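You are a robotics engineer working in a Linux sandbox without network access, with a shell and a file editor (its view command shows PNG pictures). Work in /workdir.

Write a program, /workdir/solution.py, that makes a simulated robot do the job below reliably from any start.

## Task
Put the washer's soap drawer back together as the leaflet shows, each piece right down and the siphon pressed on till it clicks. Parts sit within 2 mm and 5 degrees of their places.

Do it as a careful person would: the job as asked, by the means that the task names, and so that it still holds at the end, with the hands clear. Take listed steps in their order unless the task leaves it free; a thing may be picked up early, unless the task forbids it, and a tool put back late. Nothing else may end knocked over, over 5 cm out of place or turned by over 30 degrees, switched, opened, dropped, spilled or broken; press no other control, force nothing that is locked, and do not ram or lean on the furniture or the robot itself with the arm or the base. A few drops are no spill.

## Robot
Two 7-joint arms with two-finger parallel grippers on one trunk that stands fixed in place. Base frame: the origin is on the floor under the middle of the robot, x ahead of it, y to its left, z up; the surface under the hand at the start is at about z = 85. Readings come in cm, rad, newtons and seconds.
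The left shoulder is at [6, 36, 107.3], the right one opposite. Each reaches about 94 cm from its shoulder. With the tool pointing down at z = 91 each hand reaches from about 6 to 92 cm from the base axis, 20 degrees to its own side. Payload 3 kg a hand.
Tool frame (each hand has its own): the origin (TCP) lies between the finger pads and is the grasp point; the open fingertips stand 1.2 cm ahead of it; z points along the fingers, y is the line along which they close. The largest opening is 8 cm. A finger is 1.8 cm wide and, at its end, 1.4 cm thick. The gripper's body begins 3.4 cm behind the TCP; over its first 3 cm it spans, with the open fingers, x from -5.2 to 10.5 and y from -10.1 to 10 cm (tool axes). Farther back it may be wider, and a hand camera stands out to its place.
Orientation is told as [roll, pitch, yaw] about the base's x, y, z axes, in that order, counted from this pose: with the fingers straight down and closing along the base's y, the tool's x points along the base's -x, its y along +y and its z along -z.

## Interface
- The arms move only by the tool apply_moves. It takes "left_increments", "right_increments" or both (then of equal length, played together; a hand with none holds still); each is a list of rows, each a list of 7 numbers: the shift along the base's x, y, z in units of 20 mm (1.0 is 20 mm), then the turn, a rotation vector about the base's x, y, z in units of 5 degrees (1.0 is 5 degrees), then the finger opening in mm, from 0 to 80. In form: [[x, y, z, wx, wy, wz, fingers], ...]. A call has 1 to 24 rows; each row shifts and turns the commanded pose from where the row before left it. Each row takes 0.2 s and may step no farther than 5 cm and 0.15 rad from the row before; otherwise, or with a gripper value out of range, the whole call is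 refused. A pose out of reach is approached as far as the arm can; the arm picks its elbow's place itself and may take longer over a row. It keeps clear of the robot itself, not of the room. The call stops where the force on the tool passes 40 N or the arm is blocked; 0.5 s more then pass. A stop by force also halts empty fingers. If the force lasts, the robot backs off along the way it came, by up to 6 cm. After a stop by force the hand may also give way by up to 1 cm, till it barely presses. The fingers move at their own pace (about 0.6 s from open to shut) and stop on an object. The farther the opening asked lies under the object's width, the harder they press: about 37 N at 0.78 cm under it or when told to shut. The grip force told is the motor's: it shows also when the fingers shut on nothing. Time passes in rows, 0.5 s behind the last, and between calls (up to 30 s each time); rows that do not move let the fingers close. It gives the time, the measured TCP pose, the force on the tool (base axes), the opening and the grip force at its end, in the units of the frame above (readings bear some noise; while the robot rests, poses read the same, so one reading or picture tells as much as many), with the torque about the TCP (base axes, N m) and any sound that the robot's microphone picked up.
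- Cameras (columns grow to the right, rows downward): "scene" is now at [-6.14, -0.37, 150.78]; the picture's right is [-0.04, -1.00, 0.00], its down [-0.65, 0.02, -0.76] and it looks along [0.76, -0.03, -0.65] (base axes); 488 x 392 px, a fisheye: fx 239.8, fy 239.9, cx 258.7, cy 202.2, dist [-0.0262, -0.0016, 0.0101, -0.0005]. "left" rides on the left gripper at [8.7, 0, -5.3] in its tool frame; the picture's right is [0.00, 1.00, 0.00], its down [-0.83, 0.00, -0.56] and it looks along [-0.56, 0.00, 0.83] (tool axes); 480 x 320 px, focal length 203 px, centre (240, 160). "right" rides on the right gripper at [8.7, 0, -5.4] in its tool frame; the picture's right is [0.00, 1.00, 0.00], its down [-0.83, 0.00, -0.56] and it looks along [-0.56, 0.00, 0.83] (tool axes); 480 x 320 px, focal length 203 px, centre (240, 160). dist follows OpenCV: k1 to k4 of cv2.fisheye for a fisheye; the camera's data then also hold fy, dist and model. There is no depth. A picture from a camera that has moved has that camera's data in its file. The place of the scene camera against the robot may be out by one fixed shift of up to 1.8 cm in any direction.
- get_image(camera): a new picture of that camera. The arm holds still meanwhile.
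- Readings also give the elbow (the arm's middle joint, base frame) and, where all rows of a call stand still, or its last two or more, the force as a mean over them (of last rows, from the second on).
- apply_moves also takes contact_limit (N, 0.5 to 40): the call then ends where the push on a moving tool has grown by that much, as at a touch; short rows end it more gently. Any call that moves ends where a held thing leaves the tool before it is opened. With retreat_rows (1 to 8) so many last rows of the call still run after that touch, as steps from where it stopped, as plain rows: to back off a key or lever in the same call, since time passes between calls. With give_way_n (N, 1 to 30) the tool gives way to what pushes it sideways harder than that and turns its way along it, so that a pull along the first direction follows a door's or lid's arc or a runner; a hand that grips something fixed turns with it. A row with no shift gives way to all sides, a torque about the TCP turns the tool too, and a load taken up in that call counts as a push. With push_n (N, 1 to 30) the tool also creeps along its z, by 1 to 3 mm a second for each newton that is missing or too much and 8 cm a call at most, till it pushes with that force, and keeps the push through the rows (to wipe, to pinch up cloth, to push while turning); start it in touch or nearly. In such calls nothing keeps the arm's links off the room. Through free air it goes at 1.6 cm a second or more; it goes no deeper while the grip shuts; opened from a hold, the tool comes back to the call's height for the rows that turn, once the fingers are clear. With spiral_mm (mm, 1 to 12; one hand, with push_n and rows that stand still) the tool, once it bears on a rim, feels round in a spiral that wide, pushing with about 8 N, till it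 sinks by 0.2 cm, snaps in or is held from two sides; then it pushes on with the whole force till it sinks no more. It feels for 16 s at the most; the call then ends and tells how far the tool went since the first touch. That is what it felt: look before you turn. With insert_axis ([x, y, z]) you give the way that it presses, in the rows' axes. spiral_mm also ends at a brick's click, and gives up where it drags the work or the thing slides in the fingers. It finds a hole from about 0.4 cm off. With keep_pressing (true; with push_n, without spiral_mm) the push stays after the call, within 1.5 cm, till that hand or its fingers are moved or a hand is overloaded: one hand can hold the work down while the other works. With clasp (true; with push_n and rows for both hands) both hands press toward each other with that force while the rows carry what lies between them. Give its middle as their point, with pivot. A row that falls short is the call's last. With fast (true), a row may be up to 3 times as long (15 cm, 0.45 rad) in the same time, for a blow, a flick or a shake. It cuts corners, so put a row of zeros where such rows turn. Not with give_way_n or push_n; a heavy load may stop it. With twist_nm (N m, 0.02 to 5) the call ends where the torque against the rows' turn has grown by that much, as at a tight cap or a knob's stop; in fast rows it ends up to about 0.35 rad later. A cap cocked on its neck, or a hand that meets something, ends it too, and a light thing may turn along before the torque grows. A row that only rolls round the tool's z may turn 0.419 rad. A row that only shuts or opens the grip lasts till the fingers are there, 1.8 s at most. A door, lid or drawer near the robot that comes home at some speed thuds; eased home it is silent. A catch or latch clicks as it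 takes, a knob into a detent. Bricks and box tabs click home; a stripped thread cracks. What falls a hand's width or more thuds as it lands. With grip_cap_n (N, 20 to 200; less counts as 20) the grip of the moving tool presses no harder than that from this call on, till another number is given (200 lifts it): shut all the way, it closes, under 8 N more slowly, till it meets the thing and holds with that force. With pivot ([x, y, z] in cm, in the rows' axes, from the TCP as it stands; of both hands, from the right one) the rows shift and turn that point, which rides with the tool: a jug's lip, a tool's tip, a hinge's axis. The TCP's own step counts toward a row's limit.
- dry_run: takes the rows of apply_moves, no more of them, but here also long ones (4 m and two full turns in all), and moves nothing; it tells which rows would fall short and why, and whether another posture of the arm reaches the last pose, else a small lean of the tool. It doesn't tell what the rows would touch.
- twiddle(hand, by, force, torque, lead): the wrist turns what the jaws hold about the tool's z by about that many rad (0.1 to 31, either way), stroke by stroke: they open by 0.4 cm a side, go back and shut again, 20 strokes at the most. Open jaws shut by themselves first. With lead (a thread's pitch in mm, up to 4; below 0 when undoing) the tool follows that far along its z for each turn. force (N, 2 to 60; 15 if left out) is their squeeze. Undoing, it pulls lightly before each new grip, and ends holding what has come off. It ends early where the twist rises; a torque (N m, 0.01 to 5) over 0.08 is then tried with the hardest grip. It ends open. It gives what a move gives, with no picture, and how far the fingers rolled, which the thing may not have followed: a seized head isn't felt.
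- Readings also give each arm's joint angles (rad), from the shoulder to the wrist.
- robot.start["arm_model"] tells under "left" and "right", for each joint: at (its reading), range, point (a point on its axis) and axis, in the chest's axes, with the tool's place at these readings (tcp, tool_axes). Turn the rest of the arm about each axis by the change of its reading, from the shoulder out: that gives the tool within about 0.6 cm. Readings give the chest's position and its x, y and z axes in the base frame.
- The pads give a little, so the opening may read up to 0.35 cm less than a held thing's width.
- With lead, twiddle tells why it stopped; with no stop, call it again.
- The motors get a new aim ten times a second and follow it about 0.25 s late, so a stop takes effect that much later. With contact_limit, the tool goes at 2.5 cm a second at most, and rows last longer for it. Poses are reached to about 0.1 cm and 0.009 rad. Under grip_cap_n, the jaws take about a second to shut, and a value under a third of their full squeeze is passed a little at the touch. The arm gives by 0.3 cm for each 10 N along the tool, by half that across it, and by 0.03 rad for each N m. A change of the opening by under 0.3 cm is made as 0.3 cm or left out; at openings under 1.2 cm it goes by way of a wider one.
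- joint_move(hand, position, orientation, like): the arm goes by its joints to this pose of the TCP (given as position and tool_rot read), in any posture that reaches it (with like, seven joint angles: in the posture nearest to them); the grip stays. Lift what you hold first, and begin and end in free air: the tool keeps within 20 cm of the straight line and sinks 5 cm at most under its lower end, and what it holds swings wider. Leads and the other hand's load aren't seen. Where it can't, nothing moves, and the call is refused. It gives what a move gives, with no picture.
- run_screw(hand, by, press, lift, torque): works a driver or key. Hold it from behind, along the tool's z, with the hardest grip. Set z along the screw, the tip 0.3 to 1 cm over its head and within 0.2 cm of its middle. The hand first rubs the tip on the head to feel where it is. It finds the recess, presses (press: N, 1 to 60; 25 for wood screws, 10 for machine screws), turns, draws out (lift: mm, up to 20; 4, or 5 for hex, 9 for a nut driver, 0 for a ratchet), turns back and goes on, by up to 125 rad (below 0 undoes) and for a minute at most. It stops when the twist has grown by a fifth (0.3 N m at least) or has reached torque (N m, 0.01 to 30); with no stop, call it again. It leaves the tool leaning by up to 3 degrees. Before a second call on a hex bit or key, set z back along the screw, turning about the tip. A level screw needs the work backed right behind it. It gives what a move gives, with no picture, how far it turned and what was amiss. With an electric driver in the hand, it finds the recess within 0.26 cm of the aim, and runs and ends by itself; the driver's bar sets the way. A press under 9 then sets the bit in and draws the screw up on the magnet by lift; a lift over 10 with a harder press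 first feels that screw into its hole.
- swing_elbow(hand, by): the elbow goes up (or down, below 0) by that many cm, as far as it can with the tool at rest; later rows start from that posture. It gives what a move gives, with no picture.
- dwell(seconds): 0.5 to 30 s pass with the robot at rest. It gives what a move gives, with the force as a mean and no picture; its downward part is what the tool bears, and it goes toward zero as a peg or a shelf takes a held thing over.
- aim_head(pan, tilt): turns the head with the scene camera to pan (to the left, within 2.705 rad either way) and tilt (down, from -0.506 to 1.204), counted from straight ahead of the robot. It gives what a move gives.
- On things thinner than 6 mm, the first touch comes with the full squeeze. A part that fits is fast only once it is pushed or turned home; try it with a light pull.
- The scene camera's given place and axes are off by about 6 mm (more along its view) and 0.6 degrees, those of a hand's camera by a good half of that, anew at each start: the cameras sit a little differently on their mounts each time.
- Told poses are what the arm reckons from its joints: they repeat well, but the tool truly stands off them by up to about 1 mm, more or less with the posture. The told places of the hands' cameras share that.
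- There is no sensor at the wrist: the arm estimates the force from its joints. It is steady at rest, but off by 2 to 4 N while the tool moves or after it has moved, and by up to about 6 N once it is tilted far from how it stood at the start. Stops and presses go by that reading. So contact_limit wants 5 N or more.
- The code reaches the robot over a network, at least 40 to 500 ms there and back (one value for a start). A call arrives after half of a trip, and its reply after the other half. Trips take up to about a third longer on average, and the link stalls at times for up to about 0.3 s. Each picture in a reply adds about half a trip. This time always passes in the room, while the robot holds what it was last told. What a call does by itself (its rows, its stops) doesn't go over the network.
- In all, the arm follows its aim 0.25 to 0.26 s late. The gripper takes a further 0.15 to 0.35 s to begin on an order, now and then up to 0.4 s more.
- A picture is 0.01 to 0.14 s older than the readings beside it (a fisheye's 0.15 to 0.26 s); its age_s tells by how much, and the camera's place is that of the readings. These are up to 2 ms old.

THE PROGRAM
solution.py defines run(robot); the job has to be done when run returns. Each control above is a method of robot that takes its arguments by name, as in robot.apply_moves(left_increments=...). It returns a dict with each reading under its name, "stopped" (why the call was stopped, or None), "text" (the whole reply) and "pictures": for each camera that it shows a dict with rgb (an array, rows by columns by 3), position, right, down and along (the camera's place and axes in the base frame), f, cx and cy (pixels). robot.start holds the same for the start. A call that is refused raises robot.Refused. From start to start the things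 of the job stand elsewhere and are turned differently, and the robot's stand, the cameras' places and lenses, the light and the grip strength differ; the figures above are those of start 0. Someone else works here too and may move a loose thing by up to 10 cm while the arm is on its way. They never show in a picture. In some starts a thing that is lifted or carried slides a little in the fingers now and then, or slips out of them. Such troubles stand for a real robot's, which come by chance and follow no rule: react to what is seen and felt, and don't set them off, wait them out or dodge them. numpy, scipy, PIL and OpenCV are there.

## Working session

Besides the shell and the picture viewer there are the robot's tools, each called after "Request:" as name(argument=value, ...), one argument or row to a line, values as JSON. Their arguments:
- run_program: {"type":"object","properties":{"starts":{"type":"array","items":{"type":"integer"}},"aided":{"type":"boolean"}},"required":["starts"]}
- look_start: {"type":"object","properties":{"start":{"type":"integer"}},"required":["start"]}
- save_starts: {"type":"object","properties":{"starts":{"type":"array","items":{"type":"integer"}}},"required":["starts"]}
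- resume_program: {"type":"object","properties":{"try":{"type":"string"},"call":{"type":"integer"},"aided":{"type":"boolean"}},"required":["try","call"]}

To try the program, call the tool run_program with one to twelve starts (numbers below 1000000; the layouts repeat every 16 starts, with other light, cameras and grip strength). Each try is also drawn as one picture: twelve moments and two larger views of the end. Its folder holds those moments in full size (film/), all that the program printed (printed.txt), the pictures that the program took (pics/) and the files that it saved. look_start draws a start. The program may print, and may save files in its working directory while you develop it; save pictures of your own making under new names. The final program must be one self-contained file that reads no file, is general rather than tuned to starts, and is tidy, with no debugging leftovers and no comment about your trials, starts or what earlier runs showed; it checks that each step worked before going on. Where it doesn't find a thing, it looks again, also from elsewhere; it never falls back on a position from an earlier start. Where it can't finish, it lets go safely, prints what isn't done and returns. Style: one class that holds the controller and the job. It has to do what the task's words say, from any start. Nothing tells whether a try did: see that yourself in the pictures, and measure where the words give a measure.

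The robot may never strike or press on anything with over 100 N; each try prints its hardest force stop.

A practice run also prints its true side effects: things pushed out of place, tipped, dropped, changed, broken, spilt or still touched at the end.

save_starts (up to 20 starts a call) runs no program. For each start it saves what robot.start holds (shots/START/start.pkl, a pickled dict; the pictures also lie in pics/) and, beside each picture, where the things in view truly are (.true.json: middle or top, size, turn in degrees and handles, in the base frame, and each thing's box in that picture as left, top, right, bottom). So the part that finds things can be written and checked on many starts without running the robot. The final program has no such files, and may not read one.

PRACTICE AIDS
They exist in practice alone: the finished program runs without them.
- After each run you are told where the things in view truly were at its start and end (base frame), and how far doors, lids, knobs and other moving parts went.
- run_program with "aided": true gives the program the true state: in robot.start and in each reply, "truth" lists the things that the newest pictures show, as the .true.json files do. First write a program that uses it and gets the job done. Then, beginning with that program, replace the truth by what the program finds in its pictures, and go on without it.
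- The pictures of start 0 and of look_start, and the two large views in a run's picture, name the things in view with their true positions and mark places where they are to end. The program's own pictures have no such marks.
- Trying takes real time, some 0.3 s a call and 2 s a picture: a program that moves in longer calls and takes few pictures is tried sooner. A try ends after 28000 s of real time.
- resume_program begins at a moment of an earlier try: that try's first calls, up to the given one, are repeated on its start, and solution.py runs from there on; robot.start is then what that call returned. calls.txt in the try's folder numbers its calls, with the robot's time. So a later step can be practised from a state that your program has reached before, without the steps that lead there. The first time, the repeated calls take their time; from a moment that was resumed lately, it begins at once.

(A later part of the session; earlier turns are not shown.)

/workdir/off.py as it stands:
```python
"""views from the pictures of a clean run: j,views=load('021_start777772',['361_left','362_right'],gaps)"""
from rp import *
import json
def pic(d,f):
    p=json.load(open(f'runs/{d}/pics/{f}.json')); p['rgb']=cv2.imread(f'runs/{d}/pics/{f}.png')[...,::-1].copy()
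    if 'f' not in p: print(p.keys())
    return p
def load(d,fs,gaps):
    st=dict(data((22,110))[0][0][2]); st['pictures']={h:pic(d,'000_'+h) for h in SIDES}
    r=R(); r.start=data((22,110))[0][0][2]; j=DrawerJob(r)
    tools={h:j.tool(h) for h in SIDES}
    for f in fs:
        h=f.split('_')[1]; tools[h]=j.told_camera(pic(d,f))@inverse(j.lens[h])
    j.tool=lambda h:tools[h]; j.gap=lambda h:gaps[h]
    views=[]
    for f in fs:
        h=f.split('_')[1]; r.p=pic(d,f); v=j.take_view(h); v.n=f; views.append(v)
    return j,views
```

```bash
cd /workdir && cat > chk43.py <<'E'
import numpy as np
# true end positions from run 043: gate, divider, siphon, cover, front (x, y, z) and the shell's start
R={8001:[(78.1,1.3,89.8),(83.5,4.8,89.8),(83.5,-2.4,90.1),(83.4,-.4,91.7),(80.4,15.3,89.8),(80.5,4.8)],
8018:[(68.1,1.2,89.8),(73.5,4.7,89.8),(73.5,-2.5,90.1),(73.4,-.4,91.7),(70.5,15.2,89.8),(70.5,4.8)],
8035:[(68.2,-8.7,89.8),(73.5,-5.3,89.8),(73.5,-12.4,90.1),(73.6,-10.3,91.7),(70.4,5.3,89.8),(70.5,-5.2)],
8052:[(63.1,-13.6,89.8),(68.4,-10.1,89.8),(68.4,-17.3,90.1),(68.4,-15.2,91.7),(65.4,.4,89.8),(65.5,-10.2)],
8069:[(63.2,1.5,89.8),(68.5,5.0,89.8),(68.6,-2.2,90.1),(68.6,-.2,91.7),(65.4,15.4,89.8),(65.5,4.8)],
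8086:[(68.1,-8.7,89.8),(73.5,-5.1,89.8),(73.5,-12.4,90.1),(73.6,-10.3,91.7),(70.5,5.3,89.8),(70.5,-5.2)],
8103:[(68.2,-3.8,89.8),(73.5,-.2,89.8),(73.6,-7.4,90.1),(73.6,-5.3,91.7),(70.5,10.3,89.8),(70.5,-.2)],
8120:[(68.2,1.3,89.8),(73.5,4.8,89.8),(73.5,-2.4,90.1),(73.4,-.3,91.7),(70.5,15.2,89.8),(70.5,4.8)],
8137:[(68.2,-3.7,89.8),(73.6,-.1,89.8),(73.6,-7.4,90.1),(73.5,-5.3,91.7),(70.4,10.3,89.8),(70.5,-.2)],
8154:[(63.2,1.2,89.8),(68.5,4.7,89.8),(68.6,-2.5,90.1),(68.6,-.6,91.7),(65.6,15.1,89.8),(65.5,4.8)]}
N=np.array([(-2.4,-3.5),(3.0,0),(3.0,-7.2),(3.0,-5.2),(0,10.5)])
for s,r in R.items():
    P=np.array([p[:2] for p in r[:5]]); a=P-P.mean(0); b=N-N.mean(0)
    t=np.arctan2((b[:,0]*a[:,1]-b[:,1]*a[:,0]).sum(),(a*b).sum()); Rm=np.array([[np.cos(t),-np.sin(t)],[np.sin(t),np.cos(t)]])
    print(s,'turn %.1f'%np.degrees(t),'residual mm',np.round(10*np.linalg.norm(a-b@Rm.T,axis=1),1))
E
python3 chk43.py; cat t15.py | head -30
```

```text
8001 turn 0.2 residual mm [0.3 0.4 0.2 0.7 0.2]
8018 turn -0.1 residual mm [0.3 0.3 0.3 1.1 0.2]
8035 turn 0.5 residual mm [0.7 1.1 0.7 1.  0.3]
8052 turn 0.1 residual mm [0.8 0.3 0.4 0.8 0.2]
8069 turn 0.7 residual mm [0.7 0.3 0.1 0.1 0.6]
8086 turn 0.2 residual mm [0.4 0.6 0.6 0.9 0.4]
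8103 turn 0.5 residual mm [0.7 0.5 0.2 0.9 0.4]
8120 turn 0.0 residual mm [1.  0.  0.  1.4 1. ]
8137 turn 0.6 residual mm [0.4 0.8 0.6 0.9 0.3]
8154 turn 0.0 residual mm [0.5 0.9 0.4 0.6 0.6]
import glob,cv2,numpy as np,sys
ims=[]
for d in sorted(glob.glob(f'runs/{sys.argv[1]}_start*')):
    f=sorted(glob.glob(d+'/pics/*.png'),key=lambda f:int(f.split('/')[-1].split('_')[0]))[-3]
    im=cv2.imread(f)[::-1,::-1][40:280,100:380]; im=cv2.resize(im,None,fx=1.3,fy=1.3,interpolation=cv2.INTER_CUBIC)
    cv2.putText(im,d.split('start')[1],(4,16),0,.6,(0,255,255),2); ims.append(im)
while len(ims)%4: ims.append(np.zeros_like(ims[0]))
cv2.imwrite('v/a.png',np.vstack([np.hstack(ims[i:i+4]) for i in range(0,len(ims),4)]))
```

```bash
cd /workdir && cat q5.py; ls runs/043_start8120/pics | grep png | head -40 | tr '\n' ' '; echo; cat start0/pics/000_scene.true.json 2>/dev/null | head -c 1500; ls start0/pics; grep -n "arrivals\|half_turned" solution.py
```

```text
import sys,json
from off import *
d=sys.argv[1]; fs=[f[:-1]+{'l':'_left','r':'_right'}[f[-1]] for f in sys.argv[2:]]
ims=[]
for f in fs:
    j,v=load(d,[f],{'left':8,'right':8}); h=f.split('_')[1]
    print(f,j.posture(h,j.tool(h)),'easy',round(j.easy_yaw(h,j.tool(h))),'stretch',round(np.linalg.norm(j.wrist(h,j.tool(h))-j.shoulder[h]),1))
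    im=cv2.resize(np.ascontiguousarray(v[0].picture['rgb'][::-1,::-1,::-1][10:290,70:410]),None,fx=1.4,fy=1.4,interpolation=cv2.INTER_CUBIC)
    cv2.putText(im,f,(4,14),0,.5,(0,255,255),1); ims.append(im)
sheet(ims,3)
000_left.png 000_right.png 000_scene.png 008_scene.png 014_right.png 020_left.png 024_left.png 029_left.png 033_left.png 038_left.png 042_left.png 048_right.png 052_right.png 056_right.png 059_right.png 064_right.png 068_right.png 076_left.png 098_right.png 099_left.png 114_left.png 119_left.png 122_left.png 127_left.png 142_right.png 143_left.png 157_left.png 161_left.png 165_left.png 174_right.png 194_left.png 195_right.png 221_right.png 222_left.png 242_left.png 247_left.png 250_left.png 257_right.png 273_left.png 274_right.png 
000_left.json
000_left.png
000_right.json
000_right.png
000_scene.json
000_scene.png
82:def half_turned(pose, middle):
303:                 arrivals=[turn(), turn(z=180)], holder=shift(*holder, 0))
321:                 arrivals=[turn(z=spin) for spin in range(0, 360, 15)])
342:                 arrivals=[turn_about((-2.3, 0, 0.62), y=-tilt) for tilt in (0, 4, 7, 10)])
361:                 grasps=grasps, seat=shift(0, 10.85, 0.15), entry=4.85, arrivals=[turn()])
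713:                        min(self.mismatch(name, pose, alike) for alike in (other, half_turned(other, thing.middle))) > 2
1129:        rough += [half_turned(pose, own_middle) for pose in rough]
1243:            for arrival in sorted(MODELS[name].arrivals, key=lambda a: self.strain(hand, seat @ a @ grasp.pose))[:6]:
```

View /workdir/start0/pics/000_scene.png

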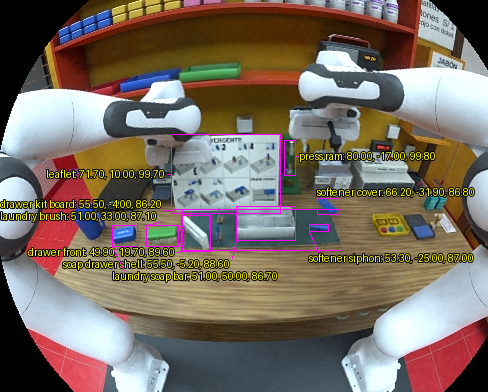

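```bash
cd /workdir && python3 - <<'E'
import cv2,numpy as np
d='runs/043_start8120/pics/'
fs=['014_right','020_left','048_right','052_right','056_right','059_right','064_right','068_right','076_left','098_right','099_left','114_left']
ims=[]
for f in fs:
    im=np.ascontiguousarray(cv2.imread(d+f+'.png')[::-1,::-1]); cv2.putText(im,f,(4,16),0,.6,(0,255,255),2); ims.append(im)
cv2.imwrite('v/a.png',np.vstack([np.hstack(ims[i:i+3]) for i in range(0,12,3)]))
E
sed -n 1215,1345p solution.py
```

```text
        if tool[2, 2] > -0.6 or self.strain(hand, tool, reserve) == np.inf:
            return best
        hover = backed_off(tool, HOVER)
        load = name and Record(name=name, grasp=grasp)
        above = [hover, self.lifted(hover, grasp.width), self.lifted(tool, grasp.width, load)]
        strain = max(self.strain(hand, other, reserve) for other in [tool] + above)
        if strain == np.inf:
            return best
        strain += 2 * ramp(SIDES[hand] * (self.places["mat"] - tool)[1, 3], 5, 25)
        overhead = joined([hand_boxes(other, max(grasp.width + 1.6, LOOKING_GAP)) for other in above]
                          + [self.forearm(hand, other) for other in (tool, above[-1])])
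        room_overhead = clearance(overhead, obstacles) - 0.6
        for price, play in enumerate(plays):
            opening = float(np.clip(grasp.width + 2 * play, NEARLY_SHUT, WIDE_OPEN))
            if clearance(hand_boxes(tool, opening), self.ground()) > (-0.3 if grasp.on_ground else 0.02):
                hands = joined(hand_boxes(backed_off(tool, back), opening) for back in (0, 1.5, 3.5))
                room = min(clearance(hands, obstacles), room_overhead)
                if room > 0.15 * reserve:
                    best = min(best, (strain + price + 2 * ramp(room, 1.0, 0.1), opening))
            if best[0] < strain + 1:
                break
        return best

    def seating(self, hand, name, grasp, without=()):
        """The cheapest way to bring a piece home with this grasp: the cost, the arrival and the opening."""
        best = np.inf, None, None
        if grasp.final:
            obstacles, seat = self.obstacles([name, *without]), self.seat(name)
            for arrival in sorted(MODELS[name].arrivals, key=lambda a: self.strain(hand, seat @ a @ grasp.pose))[:6]:
                cost, opening = self.stance(hand, name, seat @ arrival, grasp, obstacles, plays=(0.6, 0.25))
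                cost += 250 * (1 - arrival[2, 2])
                if cost < best[0] and self.winding(hand, seat @ arrival @ grasp.pose) < FITTING_WINDING:
                    best = cost, arrival, opening
        return best

    def meeting(self, name, grasps):
        """Where the hands best hold a piece together with these grasps: the cost and its pose."""
        left, right = grasps["left"].pose, grasps["right"].pose
        across = left[:3, 2] - right[:3, 2]
        apart = clearance(*(gripping(grasp.pose, grasp.width) for grasp in grasps.values()))
        if np.linalg.norm(across) < 0.5 or apart < 0.4:
            return np.inf, None
        down = left[:3, 2] + right[:3, 2]
        down = unit(down) if np.linalg.norm(down) > 0.1 else left[:3, 0]
        own = axes(-unit(across), unit(np.cross(across, np.cross(-down, across))), (left + right)[:3, 3] / 2)
        x, y, z = self.places["mat"][:3, 3]
        spot = (max(x - 20, 50), np.clip(0, y - 10, y + 10)) if x > 63 else (54, y - 22)
        best, others = (np.inf, None), joined([self.obstacles([name]), self.ground()])
        for rise, yaw, roll in product((4, 7, 11, 17), (0, -25, 25), (0, -40, 40, -90, 90, 180)):
            pose = shift(*spot, z + rise) @ turn(z=yaw) @ turn(y=roll) @ inverse(own)
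            cost = abs(yaw) / 50 + (rise - 4) / 4 + sum(self.strain(hand, pose @ grasps[hand].pose) for hand in SIDES)
            if cost < best[0] and all(clearance(self.body(pose @ grasp.pose, WIDE_OPEN, Record(name=name, grasp=grasp)),
                                                others) > 2 for grasp in grasps.values()):
                best = cost, pose
        return best

    def endings(self, name, without=()):
        """For each hand, the grasps that bring a piece home, each with its cost, cheapest first."""
        endings = {hand: [(grasp.cost + self.seating(hand, name, grasp, without)[0], grasp)
                          for grasp in MODELS[name].grasps] for hand in SIDES}
        return {hand: sorted((entry for entry in entries if entry[0] < np.inf), key=lambda entry: entry[0])
                for hand, entries in endings.items()}

    def handing(self, hand, name, grasp, endings):
        """The cheapest way home by way of the other hand: the cost, its grasp and where they meet."""
        best = np.inf, None, None
        for ending, second in endings[OTHER[hand]]:
            ending += HANDOVER_COST + FAILURE_COST * self.failed[OTHER[hand], id(second)]
            if ending < best[0]:
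                cost, pose = self.meeting(name, {hand: grasp, OTHER[hand]: second})
                if ending + cost < best[0]:
                    best = ending + cost, second, pose
        return best

    def takings(self, name, pose, without=()):
        """The ways to take a piece up from a pose, cheapest first."""
        obstacles, ways = self.obstacles([name, *without]), []
        for hand, grasp in product(SIDES, MODELS[name].grasps):
            cost, opening = self.stance(hand, name, pose, grasp, obstacles)
            tool, hold = pose @ grasp.pose, grasp.becomes or grasp
            shut, swung = placed(tool, fingers(hold.width)), placed(tool @ inverse(hold.pose), MODELS[name].boxes)
            if (cost < np.inf and clearance(shut, obstacles) > 0
                    and (hold is grasp or clearance(swung, obstacles) > -0.2)):
                cost += grasp.cost + FAILURE_COST * (self.failed[hand, id(grasp)] + self.failed[hand] / 2)
                ways.append(Record(cost=cost, name=name, hand=hand, grasp=grasp, opening=opening))
        return sorted(ways, key=lambda way: way.cost)

    def route(self, name, pose, endings, without=()):
        """The way to take a piece up from which it is best brought home, or None."""
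        best = np.inf, None
        for way in self.takings(name, pose, without):
            if way.cost < best[0]:
                hold = way.grasp.becomes or way.grasp
                onward = min([cost - hold.cost for cost, grasp in endings[way.hand] if grasp is hold], default=np.inf)
                if min(onward, best[0] - way.cost) > HANDOVER_COST + 2:
                    onward = min(onward, self.handing(way.hand, name, hold, endings)[0])
                if way.cost + onward < best[0]:
                    best = way.cost + onward, way
        return best[1]

    @staticmethod
    def touch(points, slide, pressed, yaw, lean, roll, opening, aside, place):
        """A pose that sets a fingertip to a piece's points to slide it: behind it, at a place between its
        foot and its top, or else pressed on it, at a place along it. bite: how well it catches."""
        ahead, across, middle = unit(slide), unit(np.cross(Z, slide)), points.mean(0)
        foot, top = points[:, 2].min(), points[:, 2].max()
        tool = turn(z=yaw) @ turn(x=roll) @ turn(y=lean) @ DOWN
        tip = carry(tool @ shift(y=opening / 2), FINGERTIP)
        spot = middle + 0.3 * aside * np.ptp(points @ across) * across
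        lane = points[np.argsort(abs((points - spot) @ across))[:len(points) // 4]]
        rear, length = ((lane - spot) @ ahead).min(), np.ptp(lane @ ahead)
        if pressed:
            level, bite = top, 0.2
            spot = spot + (rear + (0.25 + 0.5 * place) * length) * ahead
        else:
            level = foot + (0.05 if place < 0.25 else 1.6 * place)
            bite = lane[:, 2].max() - level - tip[(tip @ ahead).argmax(), 2] + tip[:, 2].min()
            spot = spot + (rear - np.ptp(tip @ ahead) / 2 - 0.5) * ahead
        return Record(pose=shift(*(spot - tip.mean(0))[:2], level - tip[:, 2].min()) @ tool, width=float(opening),
                      on_ground=level < foot + 0.1, pressed=pressed, rise=top - level + 0.5, bite=bite,
                      cost=4 * pressed + abs(aside) + ramp(bite, 0.8, 0.15) + abs(lean) / 45)

    def pushing(self, name, slide, cost):
        """The best touch to slide a piece by so much, with its hand, or None. The hand comes down
        where the slide ends, and reaches back over the piece."""
        pose, obstacles, ground = self.places[name], self.obstacles([name]), self.ground()
        own = placed(pose, MODELS[name].boxes)
        points = carry(shift(z=-np.clip(clearance(own, ground), -0.4, 0.4)) @ pose, MODELS[name].points)
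        rolls = name == "siphon" and np.linalg.norm(np.cross(slide, pose[:3, 2])) < 3.1

        def way(numbers, pressed):
```

View /workdir/v/a.png

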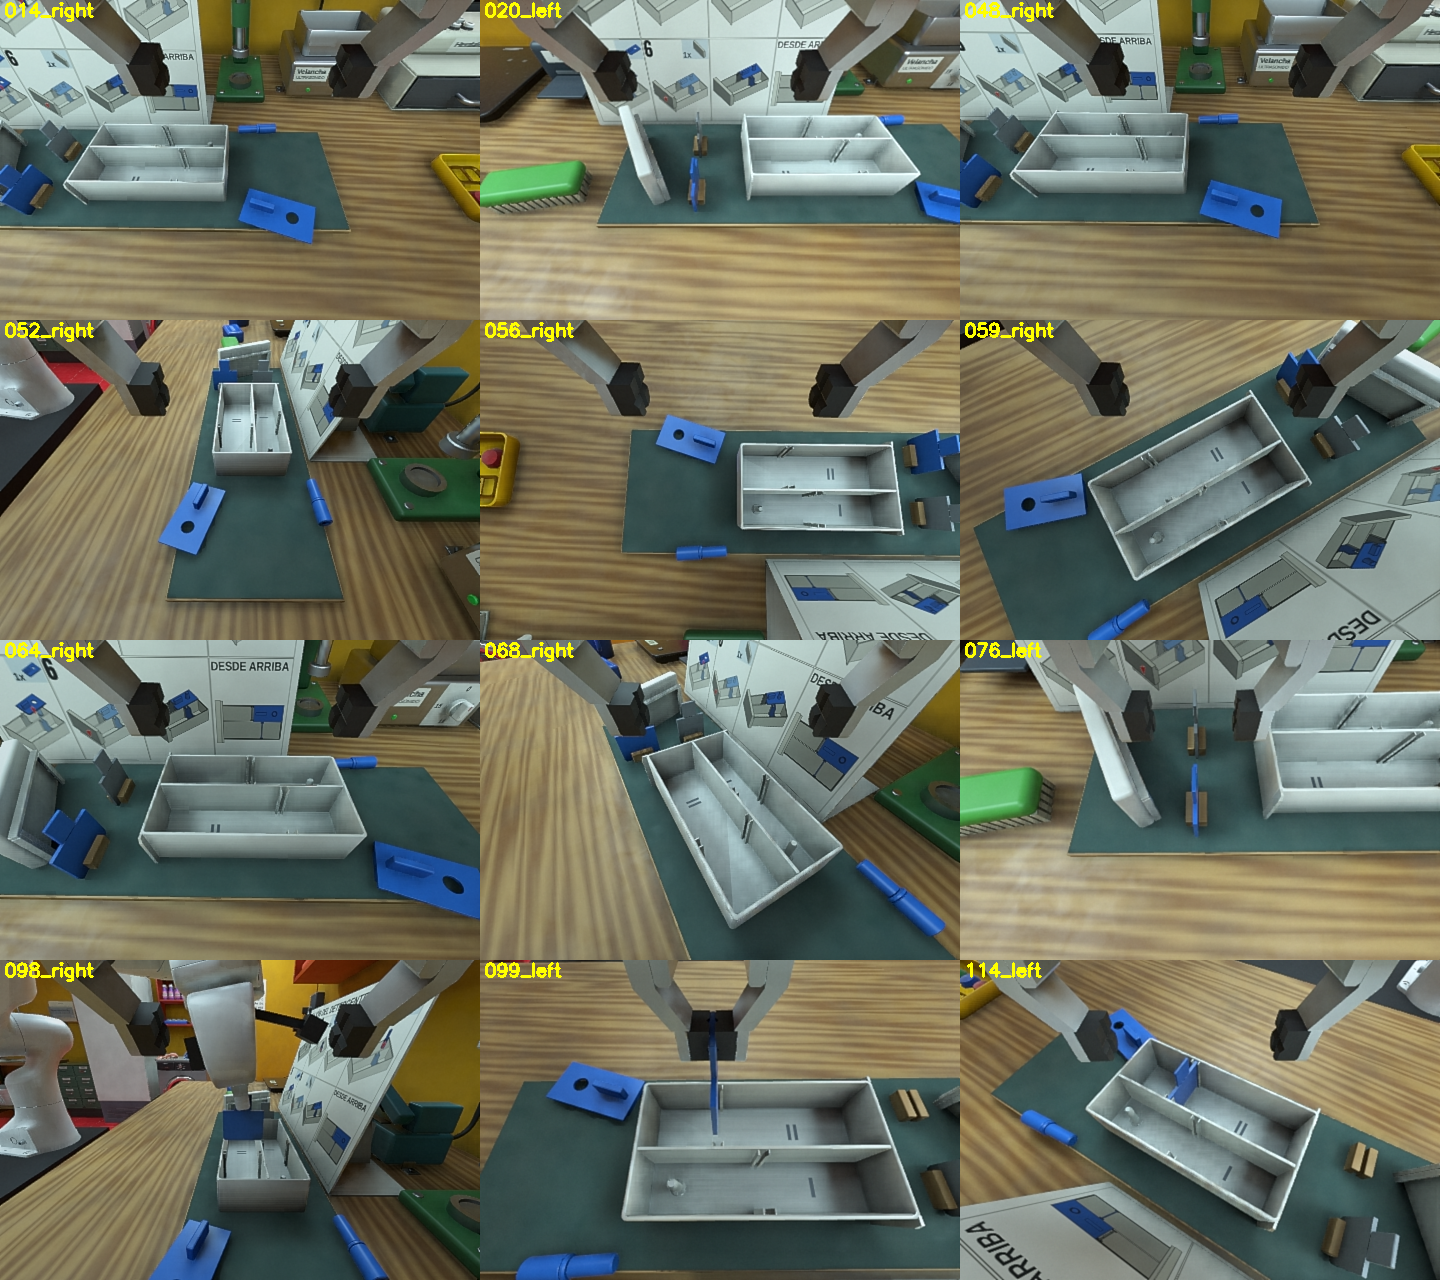

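```bash
cd /workdir && sed -n 1010,1214p solution.py
```

```text
    # ------------------------------------------------------------------------ looking

    def look(self, hand, points, distances, merit, room=3.0):
        """Takes a picture of points from the free viewpoint that has the most merit, if there is one.

        merit: a function of the direction and the distance of a view."""
        target, other, options = np.mean(points, axis=0), OTHER[hand], []
        for yaw, lean, distance in product(range(0, 360, 30), (25, 10, -5, -20, -35), distances):
            upright = turn(z=yaw) @ turn(y=lean) @ DOWN
            camera = upright @ self.lens[hand]
            pose = shift(*target - distance * camera[:3, 2] - camera[:3, 3]) @ upright
            effort = np.linalg.norm(self.posture(hand, pose) - self.posture(hand, self.aim[hand]))
            cost = 0.15 * self.strain(hand, pose) + effort / 1000 - merit(camera[:3, 2], distance)
            if cost < np.inf:
                options.append((cost, pose))
        others, tried = self.all_round(hand), 0
        screens = joined([hand_boxes(self.tool(other), self.gap(other)), self.beside_board(LEAFLET)])
        for _, pose in sorted(options, key=lambda option: option[0]):
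            eye = (pose @ self.lens[hand])[:3, 3]
            if (self.lifted(pose, self.gap(hand))[2, 3] - pose[2, 3] < 0.01
                    and in_the_way(screens, eye, np.array(points)).mean() < 0.35
                    and clearance(self.arm(hand, pose), others) > room):
                if self.travel(hand, pose):
                    return self.take_view(hand)
                tried += 1
                if tried > 5:
                    break
        return None

    def look_round(self, hand, target, count, distances, room=3.0):
        """Pictures of a place from directions that differ as much as they can."""
        views = []

        def merit(direction, distance):
            apart = [np.linalg.norm(direction - view.told[:3, 2]) for view in views]
            return 2 * min(apart + [0.9]) - distance / 30 - 3 * ramp(direction[2], -0.7, -0.2)

        self.park(OTHER[hand])
        self.set_fingers(hand, WIDE_OPEN)
        while len(views) < count and (view := self.look(hand, [target], distances, merit, room)):
            views.append(view)
        return views


    # ------------------------------------------------------------------------ finding things

    def middle(self, name):
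        return carry(self.places[name], MODELS[name].middle)

    def note(self, name, pose):
        """Keeps a thing's pose. What sits in the drawer goes with it."""
        if name == "shell" and self.done:
            moved = pose @ inverse(self.places[name])
            self.places.update({piece: moved @ self.places[piece] for piece in self.done})
        if name == "siphon" and abs(pose[2, 2]) < 0.9:
            pose = pose @ turn(z=heading(-pose[2, :2]))
        self.places[name] = pose

    def find_mat(self, view):
        """Finds the kit board's mat roughly, in one picture; returns whether it is there."""
        rough = self.candidates("mat", [view], (65, 0), (42, 60), [TABLE_HEIGHT + BOARD_HEIGHT], range(-24, 25, 4), 2)
        pose, agreement = self.best_fit("mat", rough, [view], (2, 2, 0.01, 1e-4, 1e-4, 0.1))
        if agreement > GLIMPSED:
            self.places["mat"] = pose
        return agreement > GLIMPSED

    def find_board(self):
        """Draws the hands back, and finds the kit board with the scene camera and then with a hand's."""
        for hand, side in SIDES.items():
            x, y, z = self.aim[hand][:3, 3]
            self.move(hand, shift(min(x, 44), y, max(z, 110)) @ DOWN)
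            self.move(hand, shift(40, 38 * side, max(z, 110)) @ DOWN)
        for pan, tilt in ((0, 0.72), (0.3, 0.6), (-0.3, 0.6), (0, 0.95)):
            self.robot.aim_head(pan=pan, tilt=tilt)
            self.state = self.robot.dwell(seconds=0.5)
            for hand, side in reversed(SIDES.items()) if self.find_mat(self.take_view("scene")) else ():
                for view in self.look_round(hand, carry(self.places["mat"], (-1, 13 * side, 2)), 1, (32, 36), room=7):
                    self.balance_colours([view])
                    if self.find_mat(view):
                        return
        raise RuntimeError("the kit board is not in sight")

    def find_shell(self, views):
        """Finds the drawer's shell anywhere on or by the kit board."""
        mat = self.places["mat"]
        yaws = heading(mat[:3, 0]) + np.arange(-40, 41, 5)
        rough = self.candidates("shell", views, mat[:2, 3], (24, 30), [mat[2, 3]], yaws, 3) if views else []
        pose, agreement = self.best_fit("shell", rough, views, (1.5, 1.5, 0.5, 0.003, 0.003, 0.1))
        if agreement < 0.15:
            raise RuntimeError("the drawer's shell is not in sight")
        self.note("shell", pose)

    def follow_shell(self, views, guesses=()):
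        """Fits the shell anew, since it slides easily, together with other things; returns their poses."""
        flat = levelled(self.places["shell"], self.places["mat"][2, 3])
        shell, *poses = self.refine([self.guess("shell", flat, (0.3, 0.3, 0.07, 0.002, 0.002, 0.03)), *guesses],
                                    views, (7, 4, 3, 2), view_play=0.08)
        if self.agreement("shell", shell, views) < FOUND:
            self.follow_board(views[-1].camera)
            raise RuntimeError("the drawer's shell was not where it had been")
        self.note("shell", shell)
        return poses

    def follow_board(self, hand):
        """Finds the shell anew, and the kit board, which may have been dragged along with it."""
        views = self.look_round(hand, self.middle("shell"), 4, (28, 34))
        mat, before = self.places["mat"], self.places["shell"]
        self.find_shell(views)
        dragged = levelled(self.places["shell"] @ inverse(before) @ mat, mat[2, 3])
        pose, agreement = self.best_fit("mat", [mat, dragged], views, (0.5, 0.5, 0.01, 1e-4, 1e-4, 0.02))
        if agreement > FOUND and self.mismatch("mat", pose, mat) > AMISS:
            self.places["mat"] = pose

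    def spot(self, name, views, middle, extent, likely=()):
        """The best pose for a piece round a point, or among likely poses, and its agreement."""
        floors, own_middle = self.places["mat"][2, 3] - np.array([0, BOARD_HEIGHT]), MODELS[name].middle
        play = 0.7, 0.7, 0.4, 0.1, 0.1, 0.15
        rough = self.candidates(name, views, middle[:2], extent, floors, range(0, 360, 15), 2)
        rough += [half_turned(pose, own_middle) for pose in rough]
        pose, agreement = self.best_fit(name, [*likely, *rough], views, play, outline_wanted=60)
        if agreement < GLIMPSED:
            return pose, agreement
        near = [pose @ shift(*way * 0.7 * axis) for way, axis in product((1, -1), (X, Y, Z))]
        return self.best_fit(name, [pose, *near, *self.flipped(name, pose)], views, play, outline_wanted=60)

    def survey(self, distances):
        """Finds all things, and learns how the cameras sit on the hands."""
        self.places, self.site, views = {}, None, []
        self.find_board()
        for hand, side in SIDES.items():
            seen = self.look_round(hand, carry(self.places["mat"], (-1, 13 * side, 2)), 3, distances + 6, room=3.5)
            seen += self.look_round(hand, carry(self.places["mat"], (0, 0, 3)), 3, distances, room=3.5)
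            if len(seen) < 3:
                raise RuntimeError(f"the {hand} hand has no place to look from")
            self.balance_colours(seen)
            views += seen
        self.places["mat"], = self.refine([self.guess("mat", self.places["mat"], (1, 1, 0.5, 0.001, 0.001, 0.02))],
                                          views, (10, 6))
        self.find_shell(views)
        self.calibrate(views)
        if min(self.agreement(name, pose, views) for name, pose in self.places.items()) < GLIMPSED:
            raise RuntimeError("the pictures do not agree with one another")
        for name in ("front", "mat", "gate", "divider", "cover", "siphon"):
            mat = self.places["mat"]
            if name == "mat":  # once more, since the front may have passed for one of its ends
                pose, agreement = self.best_fit(name, [mat @ shift(y=y) for y in range(-8, 9)], views,
                                                (0.1, 0.5, 0.01, 1e-4, 1e-4, 0.003), reaches=(6, 3))
            elif hasattr(MODELS[name], "holder"):
                pose, agreement = self.best_fit(name, [mat @ MODELS[name].holder], views,
                                                (0.3, 0.1, 0.05, 0.02, 0.005, 0.02), reaches=(4, 3, 2))
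            else:
                pose, agreement = self.spot(name, views, mat[:3, 3], (26, 44))
            if agreement > FOUND:
                self.note(name, pose)
        self.calibrate(views)
        self.site, self.stand = self.places["mat"], self.places["shell"]

    def calibrate(self, views):
        """Fits all things and the cameras' mounts together."""
        guesses = [self.guess(name, levelled(pose, pose[2, 3]), (0.5, 0.5, 0.5, 0.001, 0.001, 0.03))
                   if name in ("mat", "shell") else self.guess(name, pose, (0.3, 0.3, 0.2, 0.05, 0.05, 0.05))
                   for name, pose in self.places.items()]
        for guess, pose in zip(guesses, self.refine(guesses, views, (7, 5, 3, 2), view_play=0.05, calibrate=True)):
            self.note(guess.name, pose)

    def search(self, name):
        """Looks for a piece where it was last, and then all over the workplace. The longer it
        takes, the poorer a likeness will do."""
        mat, thing = self.places["mat"], MODELS[name]
        areas = [carry(mat, (x, y, 1)) for x, y in ((0, -22), (0, 22), (0, 0), (-20, -15), (-20, 15), (-5, -40))]
        if name in self.last_seen:
            last = np.r_[min(self.last_seen[name][0], mat[0, 3] + 8), self.last_seen[name][1], mat[2, 3] + 1]
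            areas = [last] + sorted(areas, key=lambda area: np.linalg.norm(area - last))
        likely = [self.seat(name)] + ([mat @ thing.holder] if hasattr(thing, "holder") else [])
        best = None, 0.0
        for looks, (distances, area) in enumerate(product(((26, 32), (19, 23)), areas)):
            hand = "left" if area[1] > mat[1, 3] else "right"
            views = self.look_round(hand, area, 4, distances)
            if self.missed("shell", views):
                self.follow_board(hand)
            if len(views) > 1:
                found = self.spot(name, views, area, (20, 20), likely + self.tumbled(name, views, area))
                best = max(best, found, key=lambda entry: entry[1])
            if best[1] > max(SURE - 0.04 * looks, FOUND):
                return self.note(name, best[0])
        raise LookupError(f"the {name} is not to be found")

    def missed(self, name, views):
        """Whether the views should show a thing well, and do not."""
        pose = self.places[name]
        return (sum(len(self.outline(view, name, pose)[0]) for view in views) > 25
                and self.best_fit(name, [pose], views, (0.15, 0.15, 0.1, 0.01, 0.01, 0.02))[1] < GLIMPSED)

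    # ------------------------------------------------------------------------ planning

    def seat(self, name):
        return self.places["shell"] @ MODELS[name].seat

    def stance(self, hand, name, pose, grasp, obstacles, plays=(0.8, 0.45)):
        """What it costs to have the hand on a piece that rests at pose, and the opening to use.

        plays: the room to leave between each finger and the piece, in the order of choice."""
        best, tool = (np.inf, None), pose @ grasp.pose
        reserve = 0.3 * self.reserve if self.load(hand) else self.reserve
```

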